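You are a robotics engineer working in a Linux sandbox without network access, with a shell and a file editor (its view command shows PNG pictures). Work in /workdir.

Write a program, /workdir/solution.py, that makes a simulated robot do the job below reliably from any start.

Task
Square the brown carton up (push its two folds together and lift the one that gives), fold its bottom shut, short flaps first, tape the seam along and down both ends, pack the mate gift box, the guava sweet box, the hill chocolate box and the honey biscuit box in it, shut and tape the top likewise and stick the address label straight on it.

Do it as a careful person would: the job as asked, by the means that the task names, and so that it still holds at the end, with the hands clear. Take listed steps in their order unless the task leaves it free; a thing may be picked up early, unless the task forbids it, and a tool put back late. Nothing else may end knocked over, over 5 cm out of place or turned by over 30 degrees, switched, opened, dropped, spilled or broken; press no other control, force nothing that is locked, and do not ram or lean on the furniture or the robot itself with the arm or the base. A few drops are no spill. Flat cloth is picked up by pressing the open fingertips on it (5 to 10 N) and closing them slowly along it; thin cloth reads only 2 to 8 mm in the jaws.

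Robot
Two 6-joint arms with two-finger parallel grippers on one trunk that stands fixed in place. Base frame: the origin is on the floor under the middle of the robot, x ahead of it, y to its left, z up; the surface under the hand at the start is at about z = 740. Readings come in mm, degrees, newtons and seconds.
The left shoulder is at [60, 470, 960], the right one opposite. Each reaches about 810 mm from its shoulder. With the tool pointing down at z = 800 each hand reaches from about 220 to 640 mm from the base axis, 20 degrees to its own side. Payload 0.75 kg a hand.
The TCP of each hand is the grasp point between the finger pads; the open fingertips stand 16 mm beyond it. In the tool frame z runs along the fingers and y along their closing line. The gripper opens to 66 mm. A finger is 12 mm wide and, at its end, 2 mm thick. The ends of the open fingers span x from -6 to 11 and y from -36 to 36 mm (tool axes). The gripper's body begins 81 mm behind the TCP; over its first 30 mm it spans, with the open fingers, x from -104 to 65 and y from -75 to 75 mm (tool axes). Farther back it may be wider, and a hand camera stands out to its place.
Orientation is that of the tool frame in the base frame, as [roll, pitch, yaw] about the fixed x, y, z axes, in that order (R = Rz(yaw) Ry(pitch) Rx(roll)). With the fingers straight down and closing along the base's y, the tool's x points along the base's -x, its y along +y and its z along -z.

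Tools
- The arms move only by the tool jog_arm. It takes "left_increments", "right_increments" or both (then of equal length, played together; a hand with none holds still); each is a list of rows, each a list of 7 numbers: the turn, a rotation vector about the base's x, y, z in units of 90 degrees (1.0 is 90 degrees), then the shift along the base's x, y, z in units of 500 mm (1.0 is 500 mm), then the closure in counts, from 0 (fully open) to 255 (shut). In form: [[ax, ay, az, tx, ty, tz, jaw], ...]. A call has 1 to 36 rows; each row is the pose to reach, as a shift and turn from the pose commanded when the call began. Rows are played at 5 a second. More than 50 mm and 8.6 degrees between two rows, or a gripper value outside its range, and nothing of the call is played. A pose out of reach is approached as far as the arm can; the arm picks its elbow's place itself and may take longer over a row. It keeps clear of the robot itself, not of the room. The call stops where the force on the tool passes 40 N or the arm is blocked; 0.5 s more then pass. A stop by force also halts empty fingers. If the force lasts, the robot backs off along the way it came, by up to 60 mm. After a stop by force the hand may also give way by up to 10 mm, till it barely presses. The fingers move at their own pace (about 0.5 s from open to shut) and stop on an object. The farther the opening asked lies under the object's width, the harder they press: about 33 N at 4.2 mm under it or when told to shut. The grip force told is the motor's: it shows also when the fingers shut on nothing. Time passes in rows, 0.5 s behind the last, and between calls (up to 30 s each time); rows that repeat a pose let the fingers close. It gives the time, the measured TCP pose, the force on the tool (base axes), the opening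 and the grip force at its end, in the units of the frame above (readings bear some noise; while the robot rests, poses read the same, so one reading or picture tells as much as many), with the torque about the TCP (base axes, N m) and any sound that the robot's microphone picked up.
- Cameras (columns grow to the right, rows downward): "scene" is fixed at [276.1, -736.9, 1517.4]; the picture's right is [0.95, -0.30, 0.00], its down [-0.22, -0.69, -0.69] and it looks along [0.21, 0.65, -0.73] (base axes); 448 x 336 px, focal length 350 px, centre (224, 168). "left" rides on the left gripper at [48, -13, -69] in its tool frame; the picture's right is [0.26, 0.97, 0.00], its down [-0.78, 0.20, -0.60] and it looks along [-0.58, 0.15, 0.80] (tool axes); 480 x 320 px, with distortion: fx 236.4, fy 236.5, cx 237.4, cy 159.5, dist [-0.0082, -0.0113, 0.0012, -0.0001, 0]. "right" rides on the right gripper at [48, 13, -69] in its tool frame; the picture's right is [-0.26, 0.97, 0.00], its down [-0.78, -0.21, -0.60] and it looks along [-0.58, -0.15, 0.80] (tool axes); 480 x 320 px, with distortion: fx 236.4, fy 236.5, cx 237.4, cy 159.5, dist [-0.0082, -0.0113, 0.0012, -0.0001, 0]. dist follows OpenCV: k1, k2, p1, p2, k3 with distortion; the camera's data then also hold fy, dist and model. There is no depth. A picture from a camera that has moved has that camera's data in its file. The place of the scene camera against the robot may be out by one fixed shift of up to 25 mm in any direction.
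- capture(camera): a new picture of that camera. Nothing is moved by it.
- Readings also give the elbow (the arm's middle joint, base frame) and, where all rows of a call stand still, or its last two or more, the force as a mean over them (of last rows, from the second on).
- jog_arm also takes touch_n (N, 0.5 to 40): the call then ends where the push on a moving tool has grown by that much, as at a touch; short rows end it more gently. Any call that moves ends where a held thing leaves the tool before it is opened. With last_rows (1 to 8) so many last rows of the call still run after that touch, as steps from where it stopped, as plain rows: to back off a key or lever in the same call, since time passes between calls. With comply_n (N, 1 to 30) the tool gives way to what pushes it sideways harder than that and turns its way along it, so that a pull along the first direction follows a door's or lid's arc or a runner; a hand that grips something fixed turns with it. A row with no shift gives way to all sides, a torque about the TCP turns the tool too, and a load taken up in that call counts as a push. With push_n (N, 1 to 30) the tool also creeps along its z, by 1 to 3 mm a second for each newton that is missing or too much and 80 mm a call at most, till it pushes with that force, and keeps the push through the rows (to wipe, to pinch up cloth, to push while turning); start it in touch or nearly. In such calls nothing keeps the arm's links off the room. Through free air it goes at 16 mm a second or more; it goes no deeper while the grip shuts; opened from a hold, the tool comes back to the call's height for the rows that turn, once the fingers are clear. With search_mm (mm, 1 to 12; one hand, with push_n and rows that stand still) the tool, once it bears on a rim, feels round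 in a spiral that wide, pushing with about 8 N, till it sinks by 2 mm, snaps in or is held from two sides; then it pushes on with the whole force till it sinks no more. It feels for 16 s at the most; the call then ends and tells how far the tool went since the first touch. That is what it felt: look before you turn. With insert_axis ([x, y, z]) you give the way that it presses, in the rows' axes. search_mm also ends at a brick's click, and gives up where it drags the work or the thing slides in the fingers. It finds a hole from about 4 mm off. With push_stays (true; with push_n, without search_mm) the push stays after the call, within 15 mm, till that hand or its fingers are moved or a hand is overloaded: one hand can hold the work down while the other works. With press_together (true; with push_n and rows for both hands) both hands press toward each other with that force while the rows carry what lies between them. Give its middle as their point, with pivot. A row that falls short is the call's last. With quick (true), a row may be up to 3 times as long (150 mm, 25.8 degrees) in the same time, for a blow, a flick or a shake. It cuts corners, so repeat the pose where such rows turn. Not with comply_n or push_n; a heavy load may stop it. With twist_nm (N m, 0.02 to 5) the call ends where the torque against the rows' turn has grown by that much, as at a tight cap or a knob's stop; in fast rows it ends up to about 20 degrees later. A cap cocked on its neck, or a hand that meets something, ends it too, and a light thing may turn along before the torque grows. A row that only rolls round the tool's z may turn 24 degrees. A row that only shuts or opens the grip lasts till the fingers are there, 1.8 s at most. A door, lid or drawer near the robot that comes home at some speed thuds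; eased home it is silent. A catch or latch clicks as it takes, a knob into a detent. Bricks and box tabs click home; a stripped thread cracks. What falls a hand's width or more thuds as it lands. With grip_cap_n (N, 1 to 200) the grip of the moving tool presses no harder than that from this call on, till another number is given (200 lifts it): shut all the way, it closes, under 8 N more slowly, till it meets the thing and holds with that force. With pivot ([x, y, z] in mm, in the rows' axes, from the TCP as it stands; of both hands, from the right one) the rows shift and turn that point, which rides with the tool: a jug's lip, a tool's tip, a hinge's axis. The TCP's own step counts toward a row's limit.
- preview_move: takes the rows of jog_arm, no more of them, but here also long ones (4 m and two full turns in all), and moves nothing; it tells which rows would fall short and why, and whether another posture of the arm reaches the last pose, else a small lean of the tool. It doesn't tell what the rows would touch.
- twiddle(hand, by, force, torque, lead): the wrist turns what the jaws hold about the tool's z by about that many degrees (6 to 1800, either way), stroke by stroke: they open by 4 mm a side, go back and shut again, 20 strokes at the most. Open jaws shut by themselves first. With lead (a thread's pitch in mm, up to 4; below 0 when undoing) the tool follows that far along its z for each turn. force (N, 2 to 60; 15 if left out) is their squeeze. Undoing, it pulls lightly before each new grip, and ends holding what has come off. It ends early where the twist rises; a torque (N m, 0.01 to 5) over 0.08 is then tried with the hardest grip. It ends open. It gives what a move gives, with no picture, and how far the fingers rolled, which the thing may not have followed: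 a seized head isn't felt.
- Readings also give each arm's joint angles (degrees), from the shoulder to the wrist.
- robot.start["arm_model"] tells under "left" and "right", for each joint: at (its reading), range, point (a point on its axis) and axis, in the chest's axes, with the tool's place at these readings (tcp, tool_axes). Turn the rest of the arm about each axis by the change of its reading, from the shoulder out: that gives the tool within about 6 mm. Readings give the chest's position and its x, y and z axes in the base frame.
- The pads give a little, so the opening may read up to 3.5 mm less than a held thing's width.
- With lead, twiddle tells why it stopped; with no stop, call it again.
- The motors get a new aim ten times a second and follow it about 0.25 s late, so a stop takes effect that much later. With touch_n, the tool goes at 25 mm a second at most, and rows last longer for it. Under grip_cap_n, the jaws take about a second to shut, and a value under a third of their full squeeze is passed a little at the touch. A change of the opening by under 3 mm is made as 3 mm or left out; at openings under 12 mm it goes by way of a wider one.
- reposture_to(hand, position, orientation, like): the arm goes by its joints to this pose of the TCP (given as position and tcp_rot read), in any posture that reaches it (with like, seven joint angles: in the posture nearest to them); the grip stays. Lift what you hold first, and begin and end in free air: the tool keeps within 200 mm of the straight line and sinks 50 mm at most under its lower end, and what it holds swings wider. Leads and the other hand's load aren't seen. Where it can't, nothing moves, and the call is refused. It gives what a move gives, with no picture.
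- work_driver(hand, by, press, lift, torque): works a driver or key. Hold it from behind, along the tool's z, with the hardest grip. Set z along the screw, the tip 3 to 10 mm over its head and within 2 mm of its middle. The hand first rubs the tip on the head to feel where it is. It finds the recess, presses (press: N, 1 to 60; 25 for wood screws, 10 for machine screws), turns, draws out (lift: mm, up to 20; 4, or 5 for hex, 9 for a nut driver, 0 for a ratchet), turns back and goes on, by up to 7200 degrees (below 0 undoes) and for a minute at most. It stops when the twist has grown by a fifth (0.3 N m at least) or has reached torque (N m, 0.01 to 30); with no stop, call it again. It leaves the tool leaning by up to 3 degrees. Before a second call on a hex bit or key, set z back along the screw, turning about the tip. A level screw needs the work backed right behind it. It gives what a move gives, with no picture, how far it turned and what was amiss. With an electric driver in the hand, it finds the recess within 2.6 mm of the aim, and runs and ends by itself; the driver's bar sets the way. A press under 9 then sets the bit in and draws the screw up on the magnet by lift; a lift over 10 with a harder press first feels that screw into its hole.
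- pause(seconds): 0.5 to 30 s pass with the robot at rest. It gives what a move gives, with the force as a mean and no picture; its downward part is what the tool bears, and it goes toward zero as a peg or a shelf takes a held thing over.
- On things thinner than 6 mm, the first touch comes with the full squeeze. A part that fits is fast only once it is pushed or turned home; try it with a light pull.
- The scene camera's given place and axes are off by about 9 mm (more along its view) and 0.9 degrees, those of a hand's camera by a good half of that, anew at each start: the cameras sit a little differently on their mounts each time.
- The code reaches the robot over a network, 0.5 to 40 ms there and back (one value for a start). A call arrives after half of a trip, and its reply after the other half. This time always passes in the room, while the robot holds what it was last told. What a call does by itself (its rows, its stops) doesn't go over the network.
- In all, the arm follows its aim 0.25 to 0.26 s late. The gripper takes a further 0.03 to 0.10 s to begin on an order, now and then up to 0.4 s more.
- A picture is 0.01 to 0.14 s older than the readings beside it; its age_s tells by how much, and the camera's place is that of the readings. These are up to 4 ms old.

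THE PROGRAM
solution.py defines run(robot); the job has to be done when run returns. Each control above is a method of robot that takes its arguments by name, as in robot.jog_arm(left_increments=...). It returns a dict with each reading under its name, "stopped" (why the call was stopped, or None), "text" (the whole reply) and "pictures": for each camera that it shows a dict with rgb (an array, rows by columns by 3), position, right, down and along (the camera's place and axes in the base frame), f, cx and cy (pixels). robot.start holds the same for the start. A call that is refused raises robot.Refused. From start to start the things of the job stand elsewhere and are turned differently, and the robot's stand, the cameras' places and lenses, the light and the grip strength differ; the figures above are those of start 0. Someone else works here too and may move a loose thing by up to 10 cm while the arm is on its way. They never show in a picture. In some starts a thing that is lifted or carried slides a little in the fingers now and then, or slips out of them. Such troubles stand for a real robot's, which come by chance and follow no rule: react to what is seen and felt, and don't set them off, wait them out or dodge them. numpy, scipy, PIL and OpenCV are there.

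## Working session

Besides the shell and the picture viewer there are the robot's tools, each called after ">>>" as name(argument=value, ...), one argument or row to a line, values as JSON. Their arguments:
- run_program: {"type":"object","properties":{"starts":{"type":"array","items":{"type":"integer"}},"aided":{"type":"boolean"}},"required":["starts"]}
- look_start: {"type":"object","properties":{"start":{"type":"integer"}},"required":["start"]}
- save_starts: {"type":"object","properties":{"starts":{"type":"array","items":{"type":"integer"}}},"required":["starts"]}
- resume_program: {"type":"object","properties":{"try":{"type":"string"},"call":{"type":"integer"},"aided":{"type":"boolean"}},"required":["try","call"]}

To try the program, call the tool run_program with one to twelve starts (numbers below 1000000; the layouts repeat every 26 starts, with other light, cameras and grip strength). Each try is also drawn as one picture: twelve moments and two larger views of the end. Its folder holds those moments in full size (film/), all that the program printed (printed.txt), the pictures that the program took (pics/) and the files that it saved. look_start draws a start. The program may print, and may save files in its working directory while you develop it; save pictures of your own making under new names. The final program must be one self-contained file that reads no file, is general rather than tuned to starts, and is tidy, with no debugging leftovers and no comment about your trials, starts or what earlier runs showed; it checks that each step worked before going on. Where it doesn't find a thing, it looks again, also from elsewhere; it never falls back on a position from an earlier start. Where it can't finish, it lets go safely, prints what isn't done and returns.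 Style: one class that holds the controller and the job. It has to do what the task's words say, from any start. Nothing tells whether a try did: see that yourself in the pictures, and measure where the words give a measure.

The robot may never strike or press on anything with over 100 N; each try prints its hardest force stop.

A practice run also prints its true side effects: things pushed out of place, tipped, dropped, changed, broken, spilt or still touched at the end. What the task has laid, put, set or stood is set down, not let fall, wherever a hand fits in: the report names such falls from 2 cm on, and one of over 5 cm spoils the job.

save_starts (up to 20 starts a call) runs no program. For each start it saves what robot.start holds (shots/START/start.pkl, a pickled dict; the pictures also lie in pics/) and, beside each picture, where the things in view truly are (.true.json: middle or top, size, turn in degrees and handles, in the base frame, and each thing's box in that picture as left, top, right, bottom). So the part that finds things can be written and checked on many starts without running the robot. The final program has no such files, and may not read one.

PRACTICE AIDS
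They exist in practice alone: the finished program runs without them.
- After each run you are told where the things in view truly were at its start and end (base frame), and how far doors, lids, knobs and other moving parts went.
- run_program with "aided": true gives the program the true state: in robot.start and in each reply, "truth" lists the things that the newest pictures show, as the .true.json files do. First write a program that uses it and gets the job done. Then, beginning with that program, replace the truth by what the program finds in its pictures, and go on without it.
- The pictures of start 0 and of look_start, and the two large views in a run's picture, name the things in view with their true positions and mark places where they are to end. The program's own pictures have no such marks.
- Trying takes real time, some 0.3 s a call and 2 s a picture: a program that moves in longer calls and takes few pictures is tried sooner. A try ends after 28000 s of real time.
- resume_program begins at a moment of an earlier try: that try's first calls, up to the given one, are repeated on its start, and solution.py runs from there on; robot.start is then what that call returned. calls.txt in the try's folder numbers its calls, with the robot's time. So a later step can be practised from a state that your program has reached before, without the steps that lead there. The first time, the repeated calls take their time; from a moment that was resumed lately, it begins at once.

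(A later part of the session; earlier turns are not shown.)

>>> run_program(
  starts=[120,122,118,108,101,104,30,146,148],
  aided=true,
)

```text
start 120: the program ran to its end; ended at 224 s after 141 calls; force stops 0; side effects: parcel gun is still touched; picture: runs/134_start120/film.png
truly, at the start (base frame, mm): mate gift box middle [247.0, 227.0, 760.0], turned -108.0 degrees; brown carton inside top [275.0, -65.0, 828.0], turned -90.0 degrees; guava sweet box middle [417.0, 314.0, 757.0], turned -87.0 degrees; hill chocolate box middle [356.0, 89.0, 753.0], turned 175.0 degrees; honey biscuit box middle [365.0, 225.0, 760.0], turned 0.0 degrees; address label middle [490.0, 180.0, 815.0], turned -90.0 degrees; brown carton left wall middle [320.0, -30.0, 749.0], turned to 2.0 degrees (shut 90.0, open 0.0); brown carton left bottom flap middle [230.0, -30.0, 749.0], turned to 0.0 degrees (shut 90.0, open 0.0); brown carton front bottom flap middle [226.0, -65.0, 742.0], turned to 0.0 degrees (shut 90.0, open 0.0); label feeder middle [516.0, 180.0, 777.0], turned -90.0 degrees; brown carton left top flap middle [410.0, -30.0, 749.0], turned to 0.0 degrees (shut 90.0, open 0.0); brown carton front top flap middle [414.0, -65.0, 742.0], turned to 0.0 degrees (shut 90.0, open 0.0); brown carton back wall middle [320.0, -235.0, 752.0], turned to 178.0 degrees (shut 90.0, open 0.0); brown carton back bottom flap middle [226.0, -235.0, 752.0], turned to 0.0 degrees (shut 90.0, open 0.0); brown carton back top flap middle [414.0, -235.0, 752.0], turned to 0.0 degrees (shut 90.0, open 0.0)
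truly, at the end (base frame, mm): brown carton middle [409.0, -17.0, 876.0], turned 157.0 degrees; mate gift box middle [247.0, 227.0, 760.0], turned -108.0 degrees; brown carton inside top [375.0, -97.0, 921.0], turned 157.0 degrees; guava sweet box middle [417.0, 314.0, 757.0], turned -87.0 degrees; hill chocolate box middle [313.0, 356.0, 753.0], turned -90.0 degrees; honey biscuit box middle [365.0, 225.0, 760.0], turned 0.0 degrees; address label middle [490.0, 180.0, 815.0], turned -90.0 degrees; red tape gun middle [126.0, -96.0, 1125.0], turned -35.0 degrees; brown carton right bottom flap middle [299.0, -66.0, 923.0], turned to 90.0 degrees (shut 90.0, open 0.0); brown carton right wall middle [260.0, -48.0, 876.0], turned to 87.8 degrees (shut 90.0, open 0.0); brown carton front bottom flap middle [392.0, -57.0, 927.0], turned to 90.3 degrees (shut 90.0, open 0.0); brown carton back bottom flap middle [352.0, -135.0, 927.0], turned to 90.3 degrees (shut 90.0, open 0.0); brown carton right top flap middle [260.0, -48.0, 787.0], turned to 0.0 degrees (shut 90.0, open 0.0); brown carton back wall middle [335.0, -174.0, 876.0], turned to 92.2 degrees (shut 90.0, open 0.0); brown carton front top flap middle [409.0, -18.0, 783.0], turned to 0.2 degrees (shut 90.0, open 0.0); label feeder middle [516.0, 180.0, 777.0], turned -90.0 degrees
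truly, parts that move: brown carton left wall turns from 90 (shut) to 0 (open) degrees: 2 at the start, 2 to 135 on the way, 87.8 at the end; brown carton left bottom flap turns from 90 (shut) to 0 (open) degrees: 0 at the start, -0.1 to 108.5 on the way, 90 at the end; brown carton front bottom flap turns from 90 (shut) to 0 (open) degrees: 0 at the start, -1.9 to 90.3 on the way, 90.3 at the end; brown carton left top flap turns from 90 (shut) to 0 (open) degrees: 0 at the start, 0 to 0 on the way, -0 at the end; brown carton front top flap turns from 90 (shut) to 0 (open) degrees: 0 at the start, -1 to 1.7 on the way, 0.2 at the end; brown carton back wall turns from 90 (shut) to 0 (open) degrees: 178 at the start, 45 to 178 on the way, 92.2 at the end; brown carton back bottom flap turns from 90 (shut) to 0 (open) degrees: 0 at the start, -2.1 to 90.3 on the way, 90.3 at the end; brown carton back top flap turns from 90 (shut) to 0 (open) degrees: 0 at the start, -0.6 to 7.9 on the way, 1.3 at the end
== step 0 find the things: call 0, sim 0, wall 0
== step 1 make room: call 15, sim 11, wall 35
== step 2 square the carton up: call 24, sim 27, wall 76
== step 3 stand it up: call 55, sim 73, wall 240
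== step 4 fold the short bottom flaps: call 67, sim 95, wall 312
== step 5 fold the long bottom flaps: call 80, sim 112, wall 374
== end: call 90, sim 137, wall 461 {'jog_arm': 422, 'capture': 24}
RESULT True True 1

start 122: the program ran to its end; ended at 234 s after 156 calls; force stops 0; side effects: parcel gun is still touched; picture: runs/134_start122/film.png
truly, at the start (base frame, mm): brown carton middle [370.0, -165.0, 742.0], turned -90.0 degrees; mate gift box middle [280.0, 25.0, 760.0], turned 0.0 degrees; brown carton inside top [325.0, -165.0, 828.0], turned -90.0 degrees; guava sweet box middle [318.0, 157.0, 757.0], turned 76.0 degrees; hill chocolate box middle [415.0, 25.0, 753.0], turned 0.0 degrees; honey biscuit box middle [438.0, 138.0, 760.0], turned -57.0 degrees; address label middle [540.0, 80.0, 815.0], turned -90.0 degrees; brown carton left wall middle [370.0, -130.0, 749.0], turned to 2.0 degrees (shut 90.0, open 0.0); brown carton front bottom flap middle [276.0, -165.0, 742.0], turned to 0.0 degrees (shut 90.0, open 0.0); brown carton left bottom flap middle [280.0, -130.0, 749.0], turned to 0.0 degrees (shut 90.0, open 0.0); brown carton back wall middle [370.0, -335.0, 752.0], turned to 178.0 degrees (shut 90.0, open 0.0); brown carton left top flap middle [460.0, -130.0, 749.0], turned to 0.0 degrees (shut 90.0, open 0.0); brown carton front top flap middle [464.0, -165.0, 742.0], turned to 0.0 degrees (shut 90.0, open 0.0); brown carton back bottom flap middle [276.0, -335.0, 752.0], turned to 0.0 degrees (shut 90.0, open 0.0); brown carton back top flap middle [464.0, -335.0, 752.0], turned to 0.0 degrees (shut 90.0, open 0.0); label feeder middle [566.0, 80.0, 777.0], turned -90.0 degrees
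truly, at the end (base frame, mm): brown carton middle [419.0, -24.0, 876.0], turned 157.0 degrees; mate gift box middle [518.0, 236.0, 760.0], turned 90.0 degrees; brown carton inside top [385.0, -104.0, 921.0], turned 157.0 degrees; guava sweet box middle [318.0, 157.0, 757.0], turned 76.0 degrees; hill chocolate box middle [367.0, 283.0, 753.0], turned 76.0 degrees; honey biscuit box middle [427.0, 145.0, 760.0], turned -90.0 degrees; address label middle [540.0, 80.0, 815.0], turned -90.0 degrees; red tape gun middle [141.0, -99.0, 1128.0], turned -34.0 degrees; brown carton right bottom flap middle [309.0, -73.0, 923.0], turned to 89.9 degrees (shut 90.0, open 0.0); brown carton right wall middle [270.0, -55.0, 876.0], turned to 87.7 degrees (shut 90.0, open 0.0); brown carton front bottom flap middle [402.0, -64.0, 927.0], turned to 90.2 degrees (shut 90.0, open 0.0); brown carton back bottom flap middle [362.0, -142.0, 927.0], turned to 90.1 degrees (shut 90.0, open 0.0); brown carton right top flap middle [270.0, -55.0, 787.0], turned to -0.0 degrees (shut 90.0, open 0.0); brown carton back wall middle [345.0, -181.0, 876.0], turned to 92.3 degrees (shut 90.0, open 0.0); brown carton front top flap middle [419.0, -24.0, 783.0], turned to -0.0 degrees (shut 90.0, open 0.0); label feeder middle [566.0, 80.0, 777.0], turned -90.0 degrees
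truly, parts that move: brown carton left wall turns from 90 (shut) to 0 (open) degrees: 2 at the start, 2 to 135 on the way, 87.7 at the end; brown carton front bottom flap turns from 90 (shut) to 0 (open) degrees: 0 at the start, -4.4 to 90.2 on the way, 90.2 at the end; brown carton left bottom flap turns from 90 (shut) to 0 (open) degrees: 0 at the start, -0.1 to 104.3 on the way, 89.9 at the end; brown carton back wall turns from 90 (shut) to 0 (open) degrees: 178 at the start, 45 to 178 on the way, 92.3 at the end; brown carton left top flap turns from 90 (shut) to 0 (open) degrees: 0 at the start, 0 to 0 on the way, -0 at the end; brown carton front top flap turns from 90 (shut) to 0 (open) degrees: 0 at the start, -1.4 to 1.9 on the way, -0 at the end; brown carton back bottom flap turns from 90 (shut) to 0 (open) degrees: 0 at the start, -3.9 to 90.1 on the way, 90.1 at the end; brown carton back top flap turns from 90 (shut) to 0 (open) degrees: 0 at the start, -0.2 to 8.9 on the way, 1.3 at the end
== step 0 find the things: call 0, sim 0, wall 0
== step 1 make room: call 15, sim 10, wall 34
== step 2 square the carton up: call 46, sim 51, wall 138
== step 3 stand it up: call 76, sim 94, wall 284
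== step 4 fold the short bottom flaps: call 89, sim 116, wall 357
== step 5 fold the long bottom flaps: call 102, sim 133, wall 417
== end: call 113, sim 158, wall 503 {'jog_arm': 466, 'capture': 24}
RESULT True True 1

start 118: the program ran to its end; ended at 260 s after 162 calls; force stops 0; side effects: parcel gun is still touched; picture: runs/134_start118/film.png
truly, at the start (base frame, mm): mate gift box middle [337.0, 62.0, 760.0], turned -10.0 degrees; brown carton inside top [404.0, -139.0, 828.0], turned -115.0 degrees; guava sweet box middle [323.0, 180.0, 757.0], turned 4.0 degrees; hill chocolate box middle [464.0, 93.0, 753.0], turned -25.0 degrees; honey biscuit box middle [505.0, 211.0, 760.0], turned 21.0 degrees; address label middle [621.0, 104.0, 815.0], turned -74.0 degrees; brown carton front bottom flap middle [359.0, -118.0, 742.0], turned to 0.0 degrees (shut 90.0, open 0.0); brown carton left bottom flap middle [377.0, -88.0, 749.0], turned to 0.0 degrees (shut 90.0, open 0.0); brown carton back bottom flap middle [288.0, -273.0, 752.0], turned to 0.0 degrees (shut 90.0, open 0.0); brown carton left wall middle [459.0, -126.0, 749.0], turned to 2.0 degrees (shut 90.0, open 0.0); brown carton back wall middle [373.0, -312.0, 752.0], turned to 178.0 degrees (shut 90.0, open 0.0); green perch middle [414.0, 920.0, 761.0], turned 0.0 degrees; brown carton left top flap middle [541.0, -163.0, 749.0], turned to 0.0 degrees (shut 90.0, open 0.0); brown carton front top flap middle [529.0, -197.0, 742.0], turned to 0.0 degrees (shut 90.0, open 0.0); brown carton back top flap middle [458.0, -351.0, 752.0], turned to 0.0 degrees (shut 90.0, open 0.0); green perch middle [414.0, 990.0, 761.0], turned 0.0 degrees
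truly, at the end (base frame, mm): brown carton middle [413.0, -10.0, 876.0], turned 157.0 degrees; mate gift box middle [461.0, 333.0, 760.0], turned -89.0 degrees; brown carton inside top [379.0, -90.0, 921.0], turned 157.0 degrees; guava sweet box middle [313.0, 181.0, 757.0], turned 76.0 degrees; hill chocolate box middle [344.0, 285.0, 753.0], turned -14.0 degrees; honey biscuit box middle [505.0, 211.0, 760.0], turned 21.0 degrees; address label middle [621.0, 104.0, 815.0], turned -74.0 degrees; red tape gun middle [132.0, -107.0, 1140.0], turned -24.0 degrees; brown carton right bottom flap middle [303.0, -60.0, 923.0], turned to 90.0 degrees (shut 90.0, open 0.0); brown carton right wall middle [264.0, -42.0, 876.0], turned to 87.8 degrees (shut 90.0, open 0.0); brown carton front bottom flap middle [396.0, -50.0, 927.0], turned to 90.3 degrees (shut 90.0, open 0.0); brown carton back bottom flap middle [356.0, -128.0, 927.0], turned to 90.2 degrees (shut 90.0, open 0.0); brown carton left bottom flap middle [449.0, -118.0, 923.0], turned to 90.0 degrees (shut 90.0, open 0.0); brown carton right top flap middle [264.0, -41.0, 787.0], turned to -0.0 degrees (shut 90.0, open 0.0); brown carton back wall middle [340.0, -168.0, 876.0], turned to 92.2 degrees (shut 90.0, open 0.0); brown carton front top flap middle [413.0, -11.0, 783.0], turned to 1.5 degrees (shut 90.0, open 0.0)
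truly, parts that move: brown carton front bottom flap turns from 90 (shut) to 0 (open) degrees: 0 at the start, -6.5 to 90.3 on the way, 90.3 at the end; brown carton left bottom flap turns from 90 (shut) to 0 (open) degrees: 0 at the start, 0 to 98.6 on the way, 90 at the end; brown carton back bottom flap turns from 90 (shut) to 0 (open) degrees: 0 at the start, -5.3 to 90.3 on the way, 90.2 at the end; brown carton left wall turns from 90 (shut) to 0 (open) degrees: 2 at the start, 2 to 135 on the way, 87.8 at the end; brown carton back wall turns from 90 (shut) to 0 (open) degrees: 178 at the start, 45 to 178 on the way, 92.2 at the end; brown carton left top flap turns from 90 (shut) to 0 (open) degrees: 0 at the start, 0 to 1.1 on the way, 1.1 at the end; brown carton front top flap turns from 90 (shut) to 0 (open) degrees: 0 at the start, -0.6 to 2.1 on the way, 1.5 at the end; brown carton back top flap turns from 90 (shut) to 0 (open) degrees: 0 at the start, -0.8 to 3.3 on the way, 1.2 at the end
== step 0 find the things: call 0, sim 0, wall 0
== step 1 make room: call 15, sim 12, wall 38
== step 2 square the carton up: call 42, sim 52, wall 141
== step 3 stand it up: call 86, sim 118, wall 365
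== step 4 fold the short bottom flaps: call 98, sim 140, wall 432
== step 5 fold the long bottom flaps: call 111, sim 157, wall 492
== end: call 121, sim 183, wall 566 {'jog_arm': 520, 'capture': 28}
RESULT True True 1

start 108: the program ran to its end; ended at 273 s after 182 calls; force stops 0; side effects: parcel gun is still touched; picture: runs/134_start108/film.png
truly, at the start (base frame, mm): brown carton middle [336.0, -195.0, 742.0], turned -101.0 degrees; mate gift box middle [294.0, 31.0, 760.0], turned 0.0 degrees; guava sweet box middle [277.0, 142.0, 757.0], turned -92.0 degrees; hill chocolate box middle [454.0, 35.0, 753.0], turned 64.0 degrees; honey biscuit box middle [406.0, 173.0, 760.0], turned -2.0 degrees; address label middle [565.0, 43.0, 815.0], turned -102.0 degrees; brown carton back top flap middle [394.0, -380.0, 752.0], turned to 0.0 degrees (shut 90.0, open 0.0); leaflet middle [649.0, -263.0, 873.0], turned -92.0 degrees; brown carton front top flap middle [428.0, -214.0, 742.0], turned to 0.0 degrees (shut 90.0, open 0.0); brown carton back wall middle [302.0, -362.0, 752.0], turned to 178.0 degrees (shut 90.0, open 0.0); brown carton left top flap middle [431.0, -179.0, 749.0], turned to 0.0 degrees (shut 90.0, open 0.0); brown carton left wall middle [342.0, -161.0, 749.0], turned to 2.0 degrees (shut 90.0, open 0.0); label feeder middle [591.0, 37.0, 777.0], turned -102.0 degrees; brown carton back bottom flap middle [210.0, -344.0, 752.0], turned to 0.0 degrees (shut 90.0, open 0.0); red tape gun middle [426.0, -601.0, 769.0], turned -13.0 degrees; brown carton left bottom flap middle [254.0, -143.0, 749.0], turned to 0.0 degrees (shut 90.0, open 0.0)
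truly, at the end (base frame, mm): brown carton middle [410.0, -4.0, 876.0], turned 156.0 degrees; mate gift box middle [341.0, 291.0, 760.0], turned 121.0 degrees; brown carton inside top [374.0, -83.0, 921.0], turned 156.0 degrees; guava sweet box middle [264.0, 196.0, 757.0], turned -92.0 degrees; hill chocolate box middle [509.0, 203.0, 753.0], turned 105.0 degrees; honey biscuit box middle [614.0, 185.0, 760.0], turned 120.0 degrees; address label middle [565.0, 43.0, 815.0], turned -102.0 degrees; red tape gun middle [130.0, -91.0, 1132.0], turned -26.0 degrees; brown carton right bottom flap middle [299.0, -50.0, 923.0], turned to 89.8 degrees (shut 90.0, open 0.0); brown carton right wall middle [260.0, -31.0, 876.0], turned to 87.8 degrees (shut 90.0, open 0.0); brown carton front bottom flap middle [392.0, -43.0, 927.0], turned to 89.8 degrees (shut 90.0, open 0.0); brown carton back bottom flap middle [350.0, -120.0, 927.0], turned to 90.1 degrees (shut 90.0, open 0.0); brown carton right top flap middle [260.0, -31.0, 786.0], turned to 0.0 degrees (shut 90.0, open 0.0); brown carton back wall middle [332.0, -159.0, 876.0], turned to 92.2 degrees (shut 90.0, open 0.0); brown carton front top flap middle [410.0, -4.0, 783.0], turned to 0.6 degrees (shut 90.0, open 0.0); brown carton back top flap middle [331.0, -163.0, 783.0], turned to -4.7 degrees (shut 90.0, open 0.0)
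truly, parts that move: brown carton back top flap turns from 90 (shut) to 0 (open) degrees: 0 at the start, -20.7 to 0 on the way, -4.7 at the end; brown carton front top flap turns from 90 (shut) to 0 (open) degrees: 0 at the start, -0.5 to 0.6 on the way, 0.6 at the end; brown carton back wall turns from 90 (shut) to 0 (open) degrees: 178 at the start, 45 to 178 on the way, 92.2 at the end; brown carton left top flap turns from 90 (shut) to 0 (open) degrees: 0 at the start, 0 to 28.6 on the way, 10.8 at the end; brown carton left wall turns from 90 (shut) to 0 (open) degrees: 2 at the start, 2 to 135 on the way, 87.8 at the end; brown carton back bottom flap turns from 90 (shut) to 0 (open) degrees: 0 at the start, -3.9 to 90.2 on the way, 90.1 at the end; brown carton left bottom flap turns from 90 (shut) to 0 (open) degrees: 0 at the start, 0 to 102.5 on the way, 89.8 at the end; brown carton front bottom flap turns from 90 (shut) to 0 (open) degrees: 0 at the start, -4.8 to 89.8 on the way, 89.8 at the end
== step 0 find the things: call 0, sim 0, wall 0
== step 1 make room: call 15, sim 10, wall 38
== step 2 square the carton up: call 50, sim 59, wall 160
== step 3 stand it up: call 95, sim 122, wall 362
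== step 4 fold the short bottom flaps: call 106, sim 143, wall 428
== step 5 fold the long bottom flaps: call 119, sim 159, wall 482
== end: call 129, sim 185, wall 568 {'jog_arm': 519, 'capture': 29}
RESULT True True 1

start 101: the program ran to its end; ended at 310 s after 194 calls; force stops 0; side effects: parcel gun is still touched; picture: runs/134_start101/film.png
truly, at the start (base frame, mm): brown carton middle [286.0, -71.0, 742.0], turned -85.0 degrees; mate gift box middle [299.0, 113.0, 760.0], turned 177.0 degrees; brown carton inside top [242.0, -75.0, 828.0], turned -85.0 degrees; hill chocolate box middle [423.0, 95.0, 753.0], turned -1.0 degrees; honey biscuit box middle [454.0, 224.0, 760.0], turned -25.0 degrees; address label middle [614.0, 117.0, 815.0], turned -106.0 degrees; brown carton left top flap middle [373.0, -29.0, 749.0], turned to 0.0 degrees (shut 90.0, open 0.0); brown carton left wall middle [283.0, -36.0, 749.0], turned to 2.0 degrees (shut 90.0, open 0.0); brown carton front top flap middle [380.0, -63.0, 742.0], turned to 0.0 degrees (shut 90.0, open 0.0); brown carton left bottom flap middle [194.0, -44.0, 749.0], turned to 0.0 degrees (shut 90.0, open 0.0); brown carton front bottom flap middle [193.0, -79.0, 742.0], turned to 0.0 degrees (shut 90.0, open 0.0); brown carton back top flap middle [394.0, -232.0, 752.0], turned to 0.0 degrees (shut 90.0, open 0.0); brown carton back wall middle [300.0, -240.0, 752.0], turned to 178.0 degrees (shut 90.0, open 0.0); brown carton back bottom flap middle [207.0, -248.0, 752.0], turned to 0.0 degrees (shut 90.0, open 0.0); label feeder middle [639.0, 110.0, 777.0], turned -106.0 degrees
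truly, at the end (base frame, mm): brown carton middle [410.0, -22.0, 876.0], turned 156.0 degrees; mate gift box middle [345.0, 342.0, 760.0], turned -60.0 degrees; brown carton inside top [374.0, -101.0, 921.0], turned 156.0 degrees; guava sweet box middle [255.0, 266.0, 757.0], turned 22.0 degrees; hill chocolate box middle [570.0, 282.0, 753.0], turned 90.0 degrees; honey biscuit box middle [454.0, 224.0, 760.0], turned -25.0 degrees; address label middle [614.0, 117.0, 815.0], turned -106.0 degrees; red tape gun middle [132.0, -90.0, 1132.0], turned -32.0 degrees; brown carton right bottom flap middle [299.0, -69.0, 923.0], turned to 90.0 degrees (shut 90.0, open 0.0); brown carton right wall middle [260.0, -50.0, 876.0], turned to 87.8 degrees (shut 90.0, open 0.0); brown carton front bottom flap middle [392.0, -61.0, 927.0], turned to 90.2 degrees (shut 90.0, open 0.0); brown carton back bottom flap middle [351.0, -138.0, 927.0], turned to 90.2 degrees (shut 90.0, open 0.0); brown carton right top flap middle [260.0, -50.0, 787.0], turned to -0.0 degrees (shut 90.0, open 0.0); brown carton back wall middle [333.0, -178.0, 876.0], turned to 92.2 degrees (shut 90.0, open 0.0); brown carton front top flap middle [410.0, -22.0, 783.0], turned to 0.3 degrees (shut 90.0, open 0.0)
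truly, parts that move: brown carton left top flap turns from 90 (shut) to 0 (open) degrees: 0 at the start, 0 to 0 on the way, -0 at the end; brown carton left wall turns from 90 (shut) to 0 (open) degrees: 2 at the start, 2 to 135 on the way, 87.8 at the end; brown carton front top flap turns from 90 (shut) to 0 (open) degrees: 0 at the start, -0.2 to 2.7 on the way, 0.3 at the end; brown carton left bottom flap turns from 90 (shut) to 0 (open) degrees: 0 at the start, -0.3 to 106.8 on the way, 90 at the end; brown carton front bottom flap turns from 90 (shut) to 0 (open) degrees: 0 at the start, -4 to 90.3 on the way, 90.2 at the end; brown carton back top flap turns from 90 (shut) to 0 (open) degrees: 0 at the start, -1.4 to 8.6 on the way, 1.3 at the end; brown carton back wall turns from 90 (shut) to 0 (open) degrees: 178 at the start, 45 to 178 on the way, 92.2 at the end; brown carton back bottom flap turns from 90 (shut) to 0 (open) degrees: 0 at the start, -4 to 90.3 on the way, 90.2 at the end
== step 0 find the things: call 0, sim 0, wall 0
== step 1 make room: call 15, sim 11, wall 38
== step 2 square the carton up: call 33, sim 41, wall 109
== step 3 stand it up: call 77, sim 104, wall 310
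== step 4 fold the short bottom flaps: call 88, sim 126, wall 382
== step 5 fold the long bottom flaps: call 101, sim 142, wall 438
== end: call 111, sim 168, wall 525 {'jog_arm': 478, 'capture': 29}
RESULT True True 1

start 104: the program ran to its end; ended at 243 s after 155 calls; force stops 0; side effects: parcel gun is still touched; picture: runs/134_start104/film.png
truly, at the start (base frame, mm): brown carton middle [420.0, -165.0, 742.0], turned -90.0 degrees; mate gift box middle [330.0, 25.0, 760.0], turned 0.0 degrees; brown carton inside top [375.0, -165.0, 828.0], turned -90.0 degrees; guava sweet box middle [326.0, 167.0, 757.0], turned 131.0 degrees; hill chocolate box middle [481.0, 93.0, 753.0], turned -162.0 degrees; honey biscuit box middle [497.0, 194.0, 760.0], turned -89.0 degrees; address label middle [590.0, 80.0, 815.0], turned -90.0 degrees; brown carton left wall middle [420.0, -130.0, 749.0], turned to 2.0 degrees (shut 90.0, open 0.0); brown carton left bottom flap middle [330.0, -130.0, 749.0], turned to 0.0 degrees (shut 90.0, open 0.0); brown carton front bottom flap middle [326.0, -165.0, 742.0], turned to 0.0 degrees (shut 90.0, open 0.0); brown carton left top flap middle [510.0, -130.0, 749.0], turned to 0.0 degrees (shut 90.0, open 0.0); brown carton front top flap middle [514.0, -165.0, 742.0], turned to 0.0 degrees (shut 90.0, open 0.0); brown carton back wall middle [420.0, -335.0, 752.0], turned to 178.0 degrees (shut 90.0, open 0.0); brown carton back bottom flap middle [326.0, -335.0, 752.0], turned to 0.0 degrees (shut 90.0, open 0.0); brown carton back top flap middle [514.0, -335.0, 752.0], turned to 0.0 degrees (shut 90.0, open 0.0); brown carton right wall middle [420.0, -370.0, 745.0], turned to 2.0 degrees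 (shut 90.0, open 0.0)
truly, at the end (base frame, mm): brown carton middle [429.0, -19.0, 876.0], turned 156.0 degrees; mate gift box middle [587.0, 242.0, 760.0], turned 91.0 degrees; brown carton inside top [394.0, -98.0, 921.0], turned 156.0 degrees; guava sweet box middle [319.0, 165.0, 757.0], turned 75.0 degrees; hill chocolate box middle [344.0, 271.0, 753.0], turned -14.0 degrees; honey biscuit box middle [497.0, 194.0, 760.0], turned -89.0 degrees; address label middle [590.0, 80.0, 815.0], turned -90.0 degrees; red tape gun middle [144.0, -97.0, 1132.0], turned -24.0 degrees; brown carton right bottom flap middle [319.0, -66.0, 923.0], turned to 89.9 degrees (shut 90.0, open 0.0); brown carton right wall middle [280.0, -48.0, 876.0], turned to 87.8 degrees (shut 90.0, open 0.0); brown carton front bottom flap middle [412.0, -58.0, 927.0], turned to 90.0 degrees (shut 90.0, open 0.0); brown carton back bottom flap middle [371.0, -135.0, 927.0], turned to 90.2 degrees (shut 90.0, open 0.0); brown carton right top flap middle [280.0, -48.0, 787.0], turned to -0.0 degrees (shut 90.0, open 0.0); brown carton left bottom flap middle [464.0, -127.0, 923.0], turned to 89.9 degrees (shut 90.0, open 0.0); brown carton back wall middle [353.0, -175.0, 876.0], turned to 92.2 degrees (shut 90.0, open 0.0); brown carton front top flap middle [429.0, -19.0, 783.0], turned to 0.1 degrees (shut 90.0, open 0.0)
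truly, parts that move: brown carton left wall turns from 90 (shut) to 0 (open) degrees: 2 at the start, 2 to 135 on the way, 87.8 at the end; brown carton left bottom flap turns from 90 (shut) to 0 (open) degrees: 0 at the start, 0 to 97.9 on the way, 89.9 at the end; brown carton front bottom flap turns from 90 (shut) to 0 (open) degrees: 0 at the start, -4.9 to 90 on the way, 90 at the end; brown carton left top flap turns from 90 (shut) to 0 (open) degrees: 0 at the start, 0 to 0 on the way, 0 at the end; brown carton front top flap turns from 90 (shut) to 0 (open) degrees: 0 at the start, -0.2 to 1.9 on the way, 0.1 at the end; brown carton back wall turns from 90 (shut) to 0 (open) degrees: 178 at the start, 45 to 178 on the way, 92.2 at the end; brown carton back bottom flap turns from 90 (shut) to 0 (open) degrees: 0 at the start, -3.2 to 90.3 on the way, 90.2 at the end; brown carton back top flap turns from 90 (shut) to 0 (open) degrees: 0 at the start, -1.1 to 3.7 on the way, 3 at the end
== step 0 find the things: call 0, sim 0, wall 0
== step 1 make room: call 15, sim 10, wall 38
== step 2 square the carton up: call 43, sim 53, wall 147
== step 3 stand it up: call 77, sim 101, wall 303
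== step 4 fold the short bottom flaps: call 88, sim 122, wall 367
== step 5 fold the long bottom flaps: call 101, sim 137, wall 426
== end: call 112, sim 164, wall 508 {'jog_arm': 467, 'capture': 25}
RESULT True True 1

start 30: the program ran to its end; ended at 261 s after 164 calls; force stops 0; side effects: parcel gun is still touched; picture: runs/134_start30/film.png
truly, at the start (base frame, mm): brown carton middle [335.0, -196.0, 742.0], turned -101.0 degrees; mate gift box middle [294.0, 30.0, 760.0], turned 0.0 degrees; brown carton inside top [292.0, -187.0, 828.0], turned -101.0 degrees; guava sweet box middle [277.0, 142.0, 757.0], turned -92.0 degrees; hill chocolate box middle [454.0, 35.0, 753.0], turned 64.0 degrees; honey biscuit box middle [406.0, 173.0, 760.0], turned -2.0 degrees; address label middle [565.0, 43.0, 815.0], turned -102.0 degrees; brown carton back top flap middle [394.0, -381.0, 752.0], turned to 0.0 degrees (shut 90.0, open 0.0); brown carton front top flap middle [428.0, -214.0, 742.0], turned to 0.0 degrees (shut 90.0, open 0.0); brown carton back wall middle [302.0, -362.0, 752.0], turned to 178.0 degrees (shut 90.0, open 0.0); leaflet middle [649.0, -264.0, 873.0], turned -92.0 degrees; brown carton left top flap middle [431.0, -179.0, 749.0], turned to 0.0 degrees (shut 90.0, open 0.0); brown carton left wall middle [342.0, -161.0, 749.0], turned to 2.0 degrees (shut 90.0, open 0.0); brown carton back bottom flap middle [210.0, -344.0, 752.0], turned to 0.0 degrees (shut 90.0, open 0.0); brown carton front bottom flap middle [243.0, -177.0, 742.0], turned to 0.0 degrees (shut 90.0, open 0.0); brown carton left bottom flap middle [254.0, -143.0, 749.0], turned to 0.0 degrees (shut 90.0, open 0.0)
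truly, at the end (base frame, mm): brown carton middle [414.0, -10.0, 876.0], turned 157.0 degrees; mate gift box middle [341.0, 306.0, 760.0], turned 91.0 degrees; brown carton inside top [381.0, -91.0, 921.0], turned 157.0 degrees; guava sweet box middle [283.0, 172.0, 757.0], turned -90.0 degrees; hill chocolate box middle [505.0, 207.0, 753.0], turned 91.0 degrees; honey biscuit box middle [406.0, 173.0, 760.0], turned -2.0 degrees; address label middle [565.0, 43.0, 815.0], turned -102.0 degrees; red tape gun middle [139.0, -96.0, 1136.0], turned -24.0 degrees; brown carton right bottom flap middle [304.0, -60.0, 923.0], turned to 90.0 degrees (shut 90.0, open 0.0); brown carton right wall middle [265.0, -43.0, 876.0], turned to 87.7 degrees (shut 90.0, open 0.0); brown carton front bottom flap middle [397.0, -50.0, 927.0], turned to 90.2 degrees (shut 90.0, open 0.0); brown carton back bottom flap middle [358.0, -128.0, 927.0], turned to 90.2 degrees (shut 90.0, open 0.0); brown carton right top flap middle [265.0, -42.0, 787.0], turned to -0.0 degrees (shut 90.0, open 0.0); brown carton left bottom flap middle [451.0, -118.0, 923.0], turned to 90.0 degrees (shut 90.0, open 0.0); brown carton back wall middle [341.0, -168.0, 876.0], turned to 92.3 degrees (shut 90.0, open 0.0); brown carton front top flap middle [414.0, -11.0, 783.0], turned to 0.3 degrees (shut 90.0, open 0.0)
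truly, parts that move: brown carton back top flap turns from 90 (shut) to 0 (open) degrees: 0 at the start, -0.6 to 5.2 on the way, 1 at the end; brown carton front top flap turns from 90 (shut) to 0 (open) degrees: 0 at the start, -1.7 to 2 on the way, 0.3 at the end; brown carton back wall turns from 90 (shut) to 0 (open) degrees: 178 at the start, 45 to 178 on the way, 92.3 at the end; brown carton left top flap turns from 90 (shut) to 0 (open) degrees: 0 at the start, 0 to 0 on the way, 0 at the end; brown carton left wall turns from 90 (shut) to 0 (open) degrees: 2 at the start, 2 to 135 on the way, 87.7 at the end; brown carton back bottom flap turns from 90 (shut) to 0 (open) degrees: 0 at the start, -5 to 90.3 on the way, 90.2 at the end; brown carton front bottom flap turns from 90 (shut) to 0 (open) degrees: 0 at the start, -4.5 to 90.3 on the way, 90.2 at the end; brown carton left bottom flap turns from 90 (shut) to 0 (open) degrees: 0 at the start, -0.3 to 102.1 on the way, 90 at the end
== step 0 find the things: call 0, sim 0, wall 0
== step 1 make room: call 15, sim 11, wall 38
== step 2 square the carton up: call 44, sim 54, wall 148
== step 3 stand it up: call 78, sim 102, wall 319
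== step 4 fold the short bottom flaps: call 89, sim 123, wall 383
== step 5 fold the long bottom flaps: call 102, sim 141, wall 445
== end: call 112, sim 167, wall 530 {'jog_arm': 488, 'capture': 27}
RESULT True True 1

start 146: the program ran to its end; ended at 228 s after 143 calls; force stops 0; side effects: parcel gun is still touched; picture: runs/134_start146/film.png
truly, at the start (base frame, mm): mate gift box middle [247.0, 227.0, 760.0], turned -108.0 degrees; brown carton inside top [275.0, -65.0, 828.0], turned -90.0 degrees; guava sweet box middle [417.0, 314.0, 757.0], turned -87.0 degrees; hill chocolate box middle [356.0, 89.0, 753.0], turned 175.0 degrees; honey biscuit box middle [365.0, 225.0, 760.0], turned 0.0 degrees; address label middle [490.0, 180.0, 815.0], turned -90.0 degrees; brown carton left wall middle [320.0, -30.0, 749.0], turned to 2.0 degrees (shut 90.0, open 0.0); brown carton left bottom flap middle [230.0, -30.0, 749.0], turned to 0.0 degrees (shut 90.0, open 0.0); brown carton front bottom flap middle [226.0, -65.0, 742.0], turned to 0.0 degrees (shut 90.0, open 0.0); brown carton left top flap middle [410.0, -30.0, 749.0], turned to 0.0 degrees (shut 90.0, open 0.0); brown carton front top flap middle [414.0, -65.0, 742.0], turned to 0.0 degrees (shut 90.0, open 0.0); label feeder middle [516.0, 180.0, 777.0], turned -90.0 degrees; brown carton back wall middle [320.0, -235.0, 752.0], turned to 178.0 degrees (shut 90.0, open 0.0); brown carton back bottom flap middle [226.0, -235.0, 752.0], turned to 0.0 degrees (shut 90.0, open 0.0); brown carton back top flap middle [414.0, -235.0, 752.0], turned to 0.0 degrees (shut 90.0, open 0.0)
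truly, at the end (base frame, mm): brown carton middle [412.0, -17.0, 876.0], turned 159.0 degrees; mate gift box middle [247.0, 227.0, 760.0], turned -108.0 degrees; brown carton inside top [380.0, -98.0, 921.0], turned 159.0 degrees; guava sweet box middle [417.0, 314.0, 757.0], turned -87.0 degrees; hill chocolate box middle [312.0, 353.0, 753.0], turned -104.0 degrees; honey biscuit box middle [365.0, 225.0, 760.0], turned 0.0 degrees; address label middle [490.0, 180.0, 815.0], turned -90.0 degrees; red tape gun middle [133.0, -105.0, 1130.0], turned -28.0 degrees; brown carton right bottom flap middle [303.0, -70.0, 923.0], turned to 90.0 degrees (shut 90.0, open 0.0); brown carton right wall middle [263.0, -53.0, 876.0], turned to 87.7 degrees (shut 90.0, open 0.0); brown carton front bottom flap middle [396.0, -58.0, 927.0], turned to 90.2 degrees (shut 90.0, open 0.0); brown carton back bottom flap middle [358.0, -136.0, 927.0], turned to 90.2 degrees (shut 90.0, open 0.0); brown carton right top flap middle [264.0, -53.0, 787.0], turned to -0.0 degrees (shut 90.0, open 0.0); brown carton left bottom flap middle [451.0, -124.0, 923.0], turned to 90.0 degrees (shut 90.0, open 0.0); brown carton back wall middle [342.0, -177.0, 876.0], turned to 92.3 degrees (shut 90.0, open 0.0); brown carton front top flap middle [412.0, -17.0, 783.0], turned to 0.1 degrees (shut 90.0, open 0.0)
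truly, parts that move: brown carton left wall turns from 90 (shut) to 0 (open) degrees: 2 at the start, 2 to 135 on the way, 87.7 at the end; brown carton left bottom flap turns from 90 (shut) to 0 (open) degrees: 0 at the start, 0 to 103.4 on the way, 90 at the end; brown carton front bottom flap turns from 90 (shut) to 0 (open) degrees: 0 at the start, -5.5 to 90.3 on the way, 90.2 at the end; brown carton left top flap turns from 90 (shut) to 0 (open) degrees: 0 at the start, 0 to 0 on the way, -0 at the end; brown carton front top flap turns from 90 (shut) to 0 (open) degrees: 0 at the start, -0.2 to 1.9 on the way, 0.1 at the end; brown carton back wall turns from 90 (shut) to 0 (open) degrees: 178 at the start, 45 to 178 on the way, 92.3 at the end; brown carton back bottom flap turns from 90 (shut) to 0 (open) degrees: 0 at the start, -6.3 to 90.3 on the way, 90.2 at the end; brown carton back top flap turns from 90 (shut) to 0 (open) degrees: 0 at the start, -0.8 to 8 on the way, 1.2 at the end
== step 0 find the things: call 0, sim 0, wall 0
== step 1 make room: call 15, sim 11, wall 39
== step 2 square the carton up: call 25, sim 29, wall 80
== step 3 stand it up: call 56, sim 74, wall 230
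== step 4 fold the short bottom flaps: call 67, sim 95, wall 300
== step 5 fold the long bottom flaps: call 80, sim 111, wall 359
== end: call 90, sim 137, wall 450 {'jog_arm': 410, 'capture': 24}
RESULT True True 1

start 148: the program ran to its end; ended at 239 s after 153 calls; force stops 0; side effects: parcel gun is still touched; picture: runs/134_start148/film.png
truly, at the start (base frame, mm): brown carton middle [370.0, -165.0, 742.0], turned -90.0 degrees; mate gift box middle [280.0, 25.0, 760.0], turned 0.0 degrees; brown carton inside top [325.0, -165.0, 828.0], turned -90.0 degrees; guava sweet box middle [318.0, 157.0, 757.0], turned 76.0 degrees; hill chocolate box middle [415.0, 25.0, 753.0], turned 0.0 degrees; honey biscuit box middle [438.0, 138.0, 760.0], turned -57.0 degrees; address label middle [540.0, 80.0, 815.0], turned -90.0 degrees; brown carton back wall middle [370.0, -335.0, 752.0], turned to 178.0 degrees (shut 90.0, open 0.0); brown carton back top flap middle [464.0, -335.0, 752.0], turned to 0.0 degrees (shut 90.0, open 0.0); brown carton back bottom flap middle [276.0, -335.0, 752.0], turned to 0.0 degrees (shut 90.0, open 0.0); brown carton front top flap middle [464.0, -165.0, 742.0], turned to 0.0 degrees (shut 90.0, open 0.0); brown carton left wall middle [370.0, -130.0, 749.0], turned to 2.0 degrees (shut 90.0, open 0.0); brown carton left top flap middle [460.0, -130.0, 749.0], turned to 0.0 degrees (shut 90.0, open 0.0); brown carton front bottom flap middle [276.0, -165.0, 742.0], turned to 0.0 degrees (shut 90.0, open 0.0); brown carton left bottom flap middle [280.0, -130.0, 749.0], turned to 0.0 degrees (shut 90.0, open 0.0); leaflet middle [749.0, -300.0, 873.0], turned -90.0 degrees
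truly, at the end (base frame, mm): brown carton middle [421.0, -19.0, 876.0], turned 156.0 degrees; mate gift box middle [549.0, 241.0, 760.0], turned 105.0 degrees; brown carton inside top [386.0, -98.0, 921.0], turned 156.0 degrees; guava sweet box middle [318.0, 157.0, 757.0], turned 76.0 degrees; hill chocolate box middle [338.0, 297.0, 753.0], turned 75.0 degrees; honey biscuit box middle [439.0, 219.0, 760.0], turned -59.0 degrees; address label middle [540.0, 80.0, 815.0], turned -90.0 degrees; red tape gun middle [145.0, -99.0, 1130.0], turned -29.0 degrees; brown carton right bottom flap middle [311.0, -66.0, 923.0], turned to 90.0 degrees (shut 90.0, open 0.0); brown carton right wall middle [272.0, -47.0, 876.0], turned to 87.7 degrees (shut 90.0, open 0.0); brown carton front bottom flap middle [404.0, -58.0, 927.0], turned to 90.3 degrees (shut 90.0, open 0.0); brown carton back bottom flap middle [362.0, -135.0, 927.0], turned to 90.2 degrees (shut 90.0, open 0.0); brown carton right top flap middle [272.0, -47.0, 787.0], turned to -0.0 degrees (shut 90.0, open 0.0); brown carton left bottom flap middle [456.0, -127.0, 923.0], turned to 90.0 degrees (shut 90.0, open 0.0); brown carton back wall middle [345.0, -175.0, 876.0], turned to 92.3 degrees (shut 90.0, open 0.0); brown carton front top flap middle [421.0, -19.0, 783.0], turned to 1.0 degrees (shut 90.0, open 0.0)
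truly, parts that move: brown carton back wall turns from 90 (shut) to 0 (open) degrees: 178 at the start, 45 to 178 on the way, 92.3 at the end; brown carton back top flap turns from 90 (shut) to 0 (open) degrees: 0 at the start, -0.4 to 5.3 on the way, 0.7 at the end; brown carton back bottom flap turns from 90 (shut) to 0 (open) degrees: 0 at the start, -3.4 to 90.3 on the way, 90.2 at the end; brown carton front top flap turns from 90 (shut) to 0 (open) degrees: 0 at the start, -0.5 to 3.4 on the way, 1 at the end; brown carton left wall turns from 90 (shut) to 0 (open) degrees: 2 at the start, 2 to 135 on the way, 87.7 at the end; brown carton left top flap turns from 90 (shut) to 0 (open) degrees: 0 at the start, 0 to 0 on the way, 0 at the end; brown carton front bottom flap turns from 90 (shut) to 0 (open) degrees: 0 at the start, -3.3 to 90.3 on the way, 90.3 at the end; brown carton left bottom flap turns from 90 (shut) to 0 (open) degrees: 0 at the start, -1.7 to 103 on the way, 90 at the end
== step 0 find the things: call 0, sim 0, wall 0
== step 1 make room: call 15, sim 10, wall 38
== step 2 square the carton up: call 42, sim 52, wall 139
== step 3 stand it up: call 74, sim 97, wall 300
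== step 4 fold the short bottom flaps: call 86, sim 118, wall 367
== step 5 fold the long bottom flaps: call 99, sim 135, wall 426
== end: call 109, sim 160, wall 508 {'jog_arm': 466, 'capture': 25}
RESULT True True 1
```

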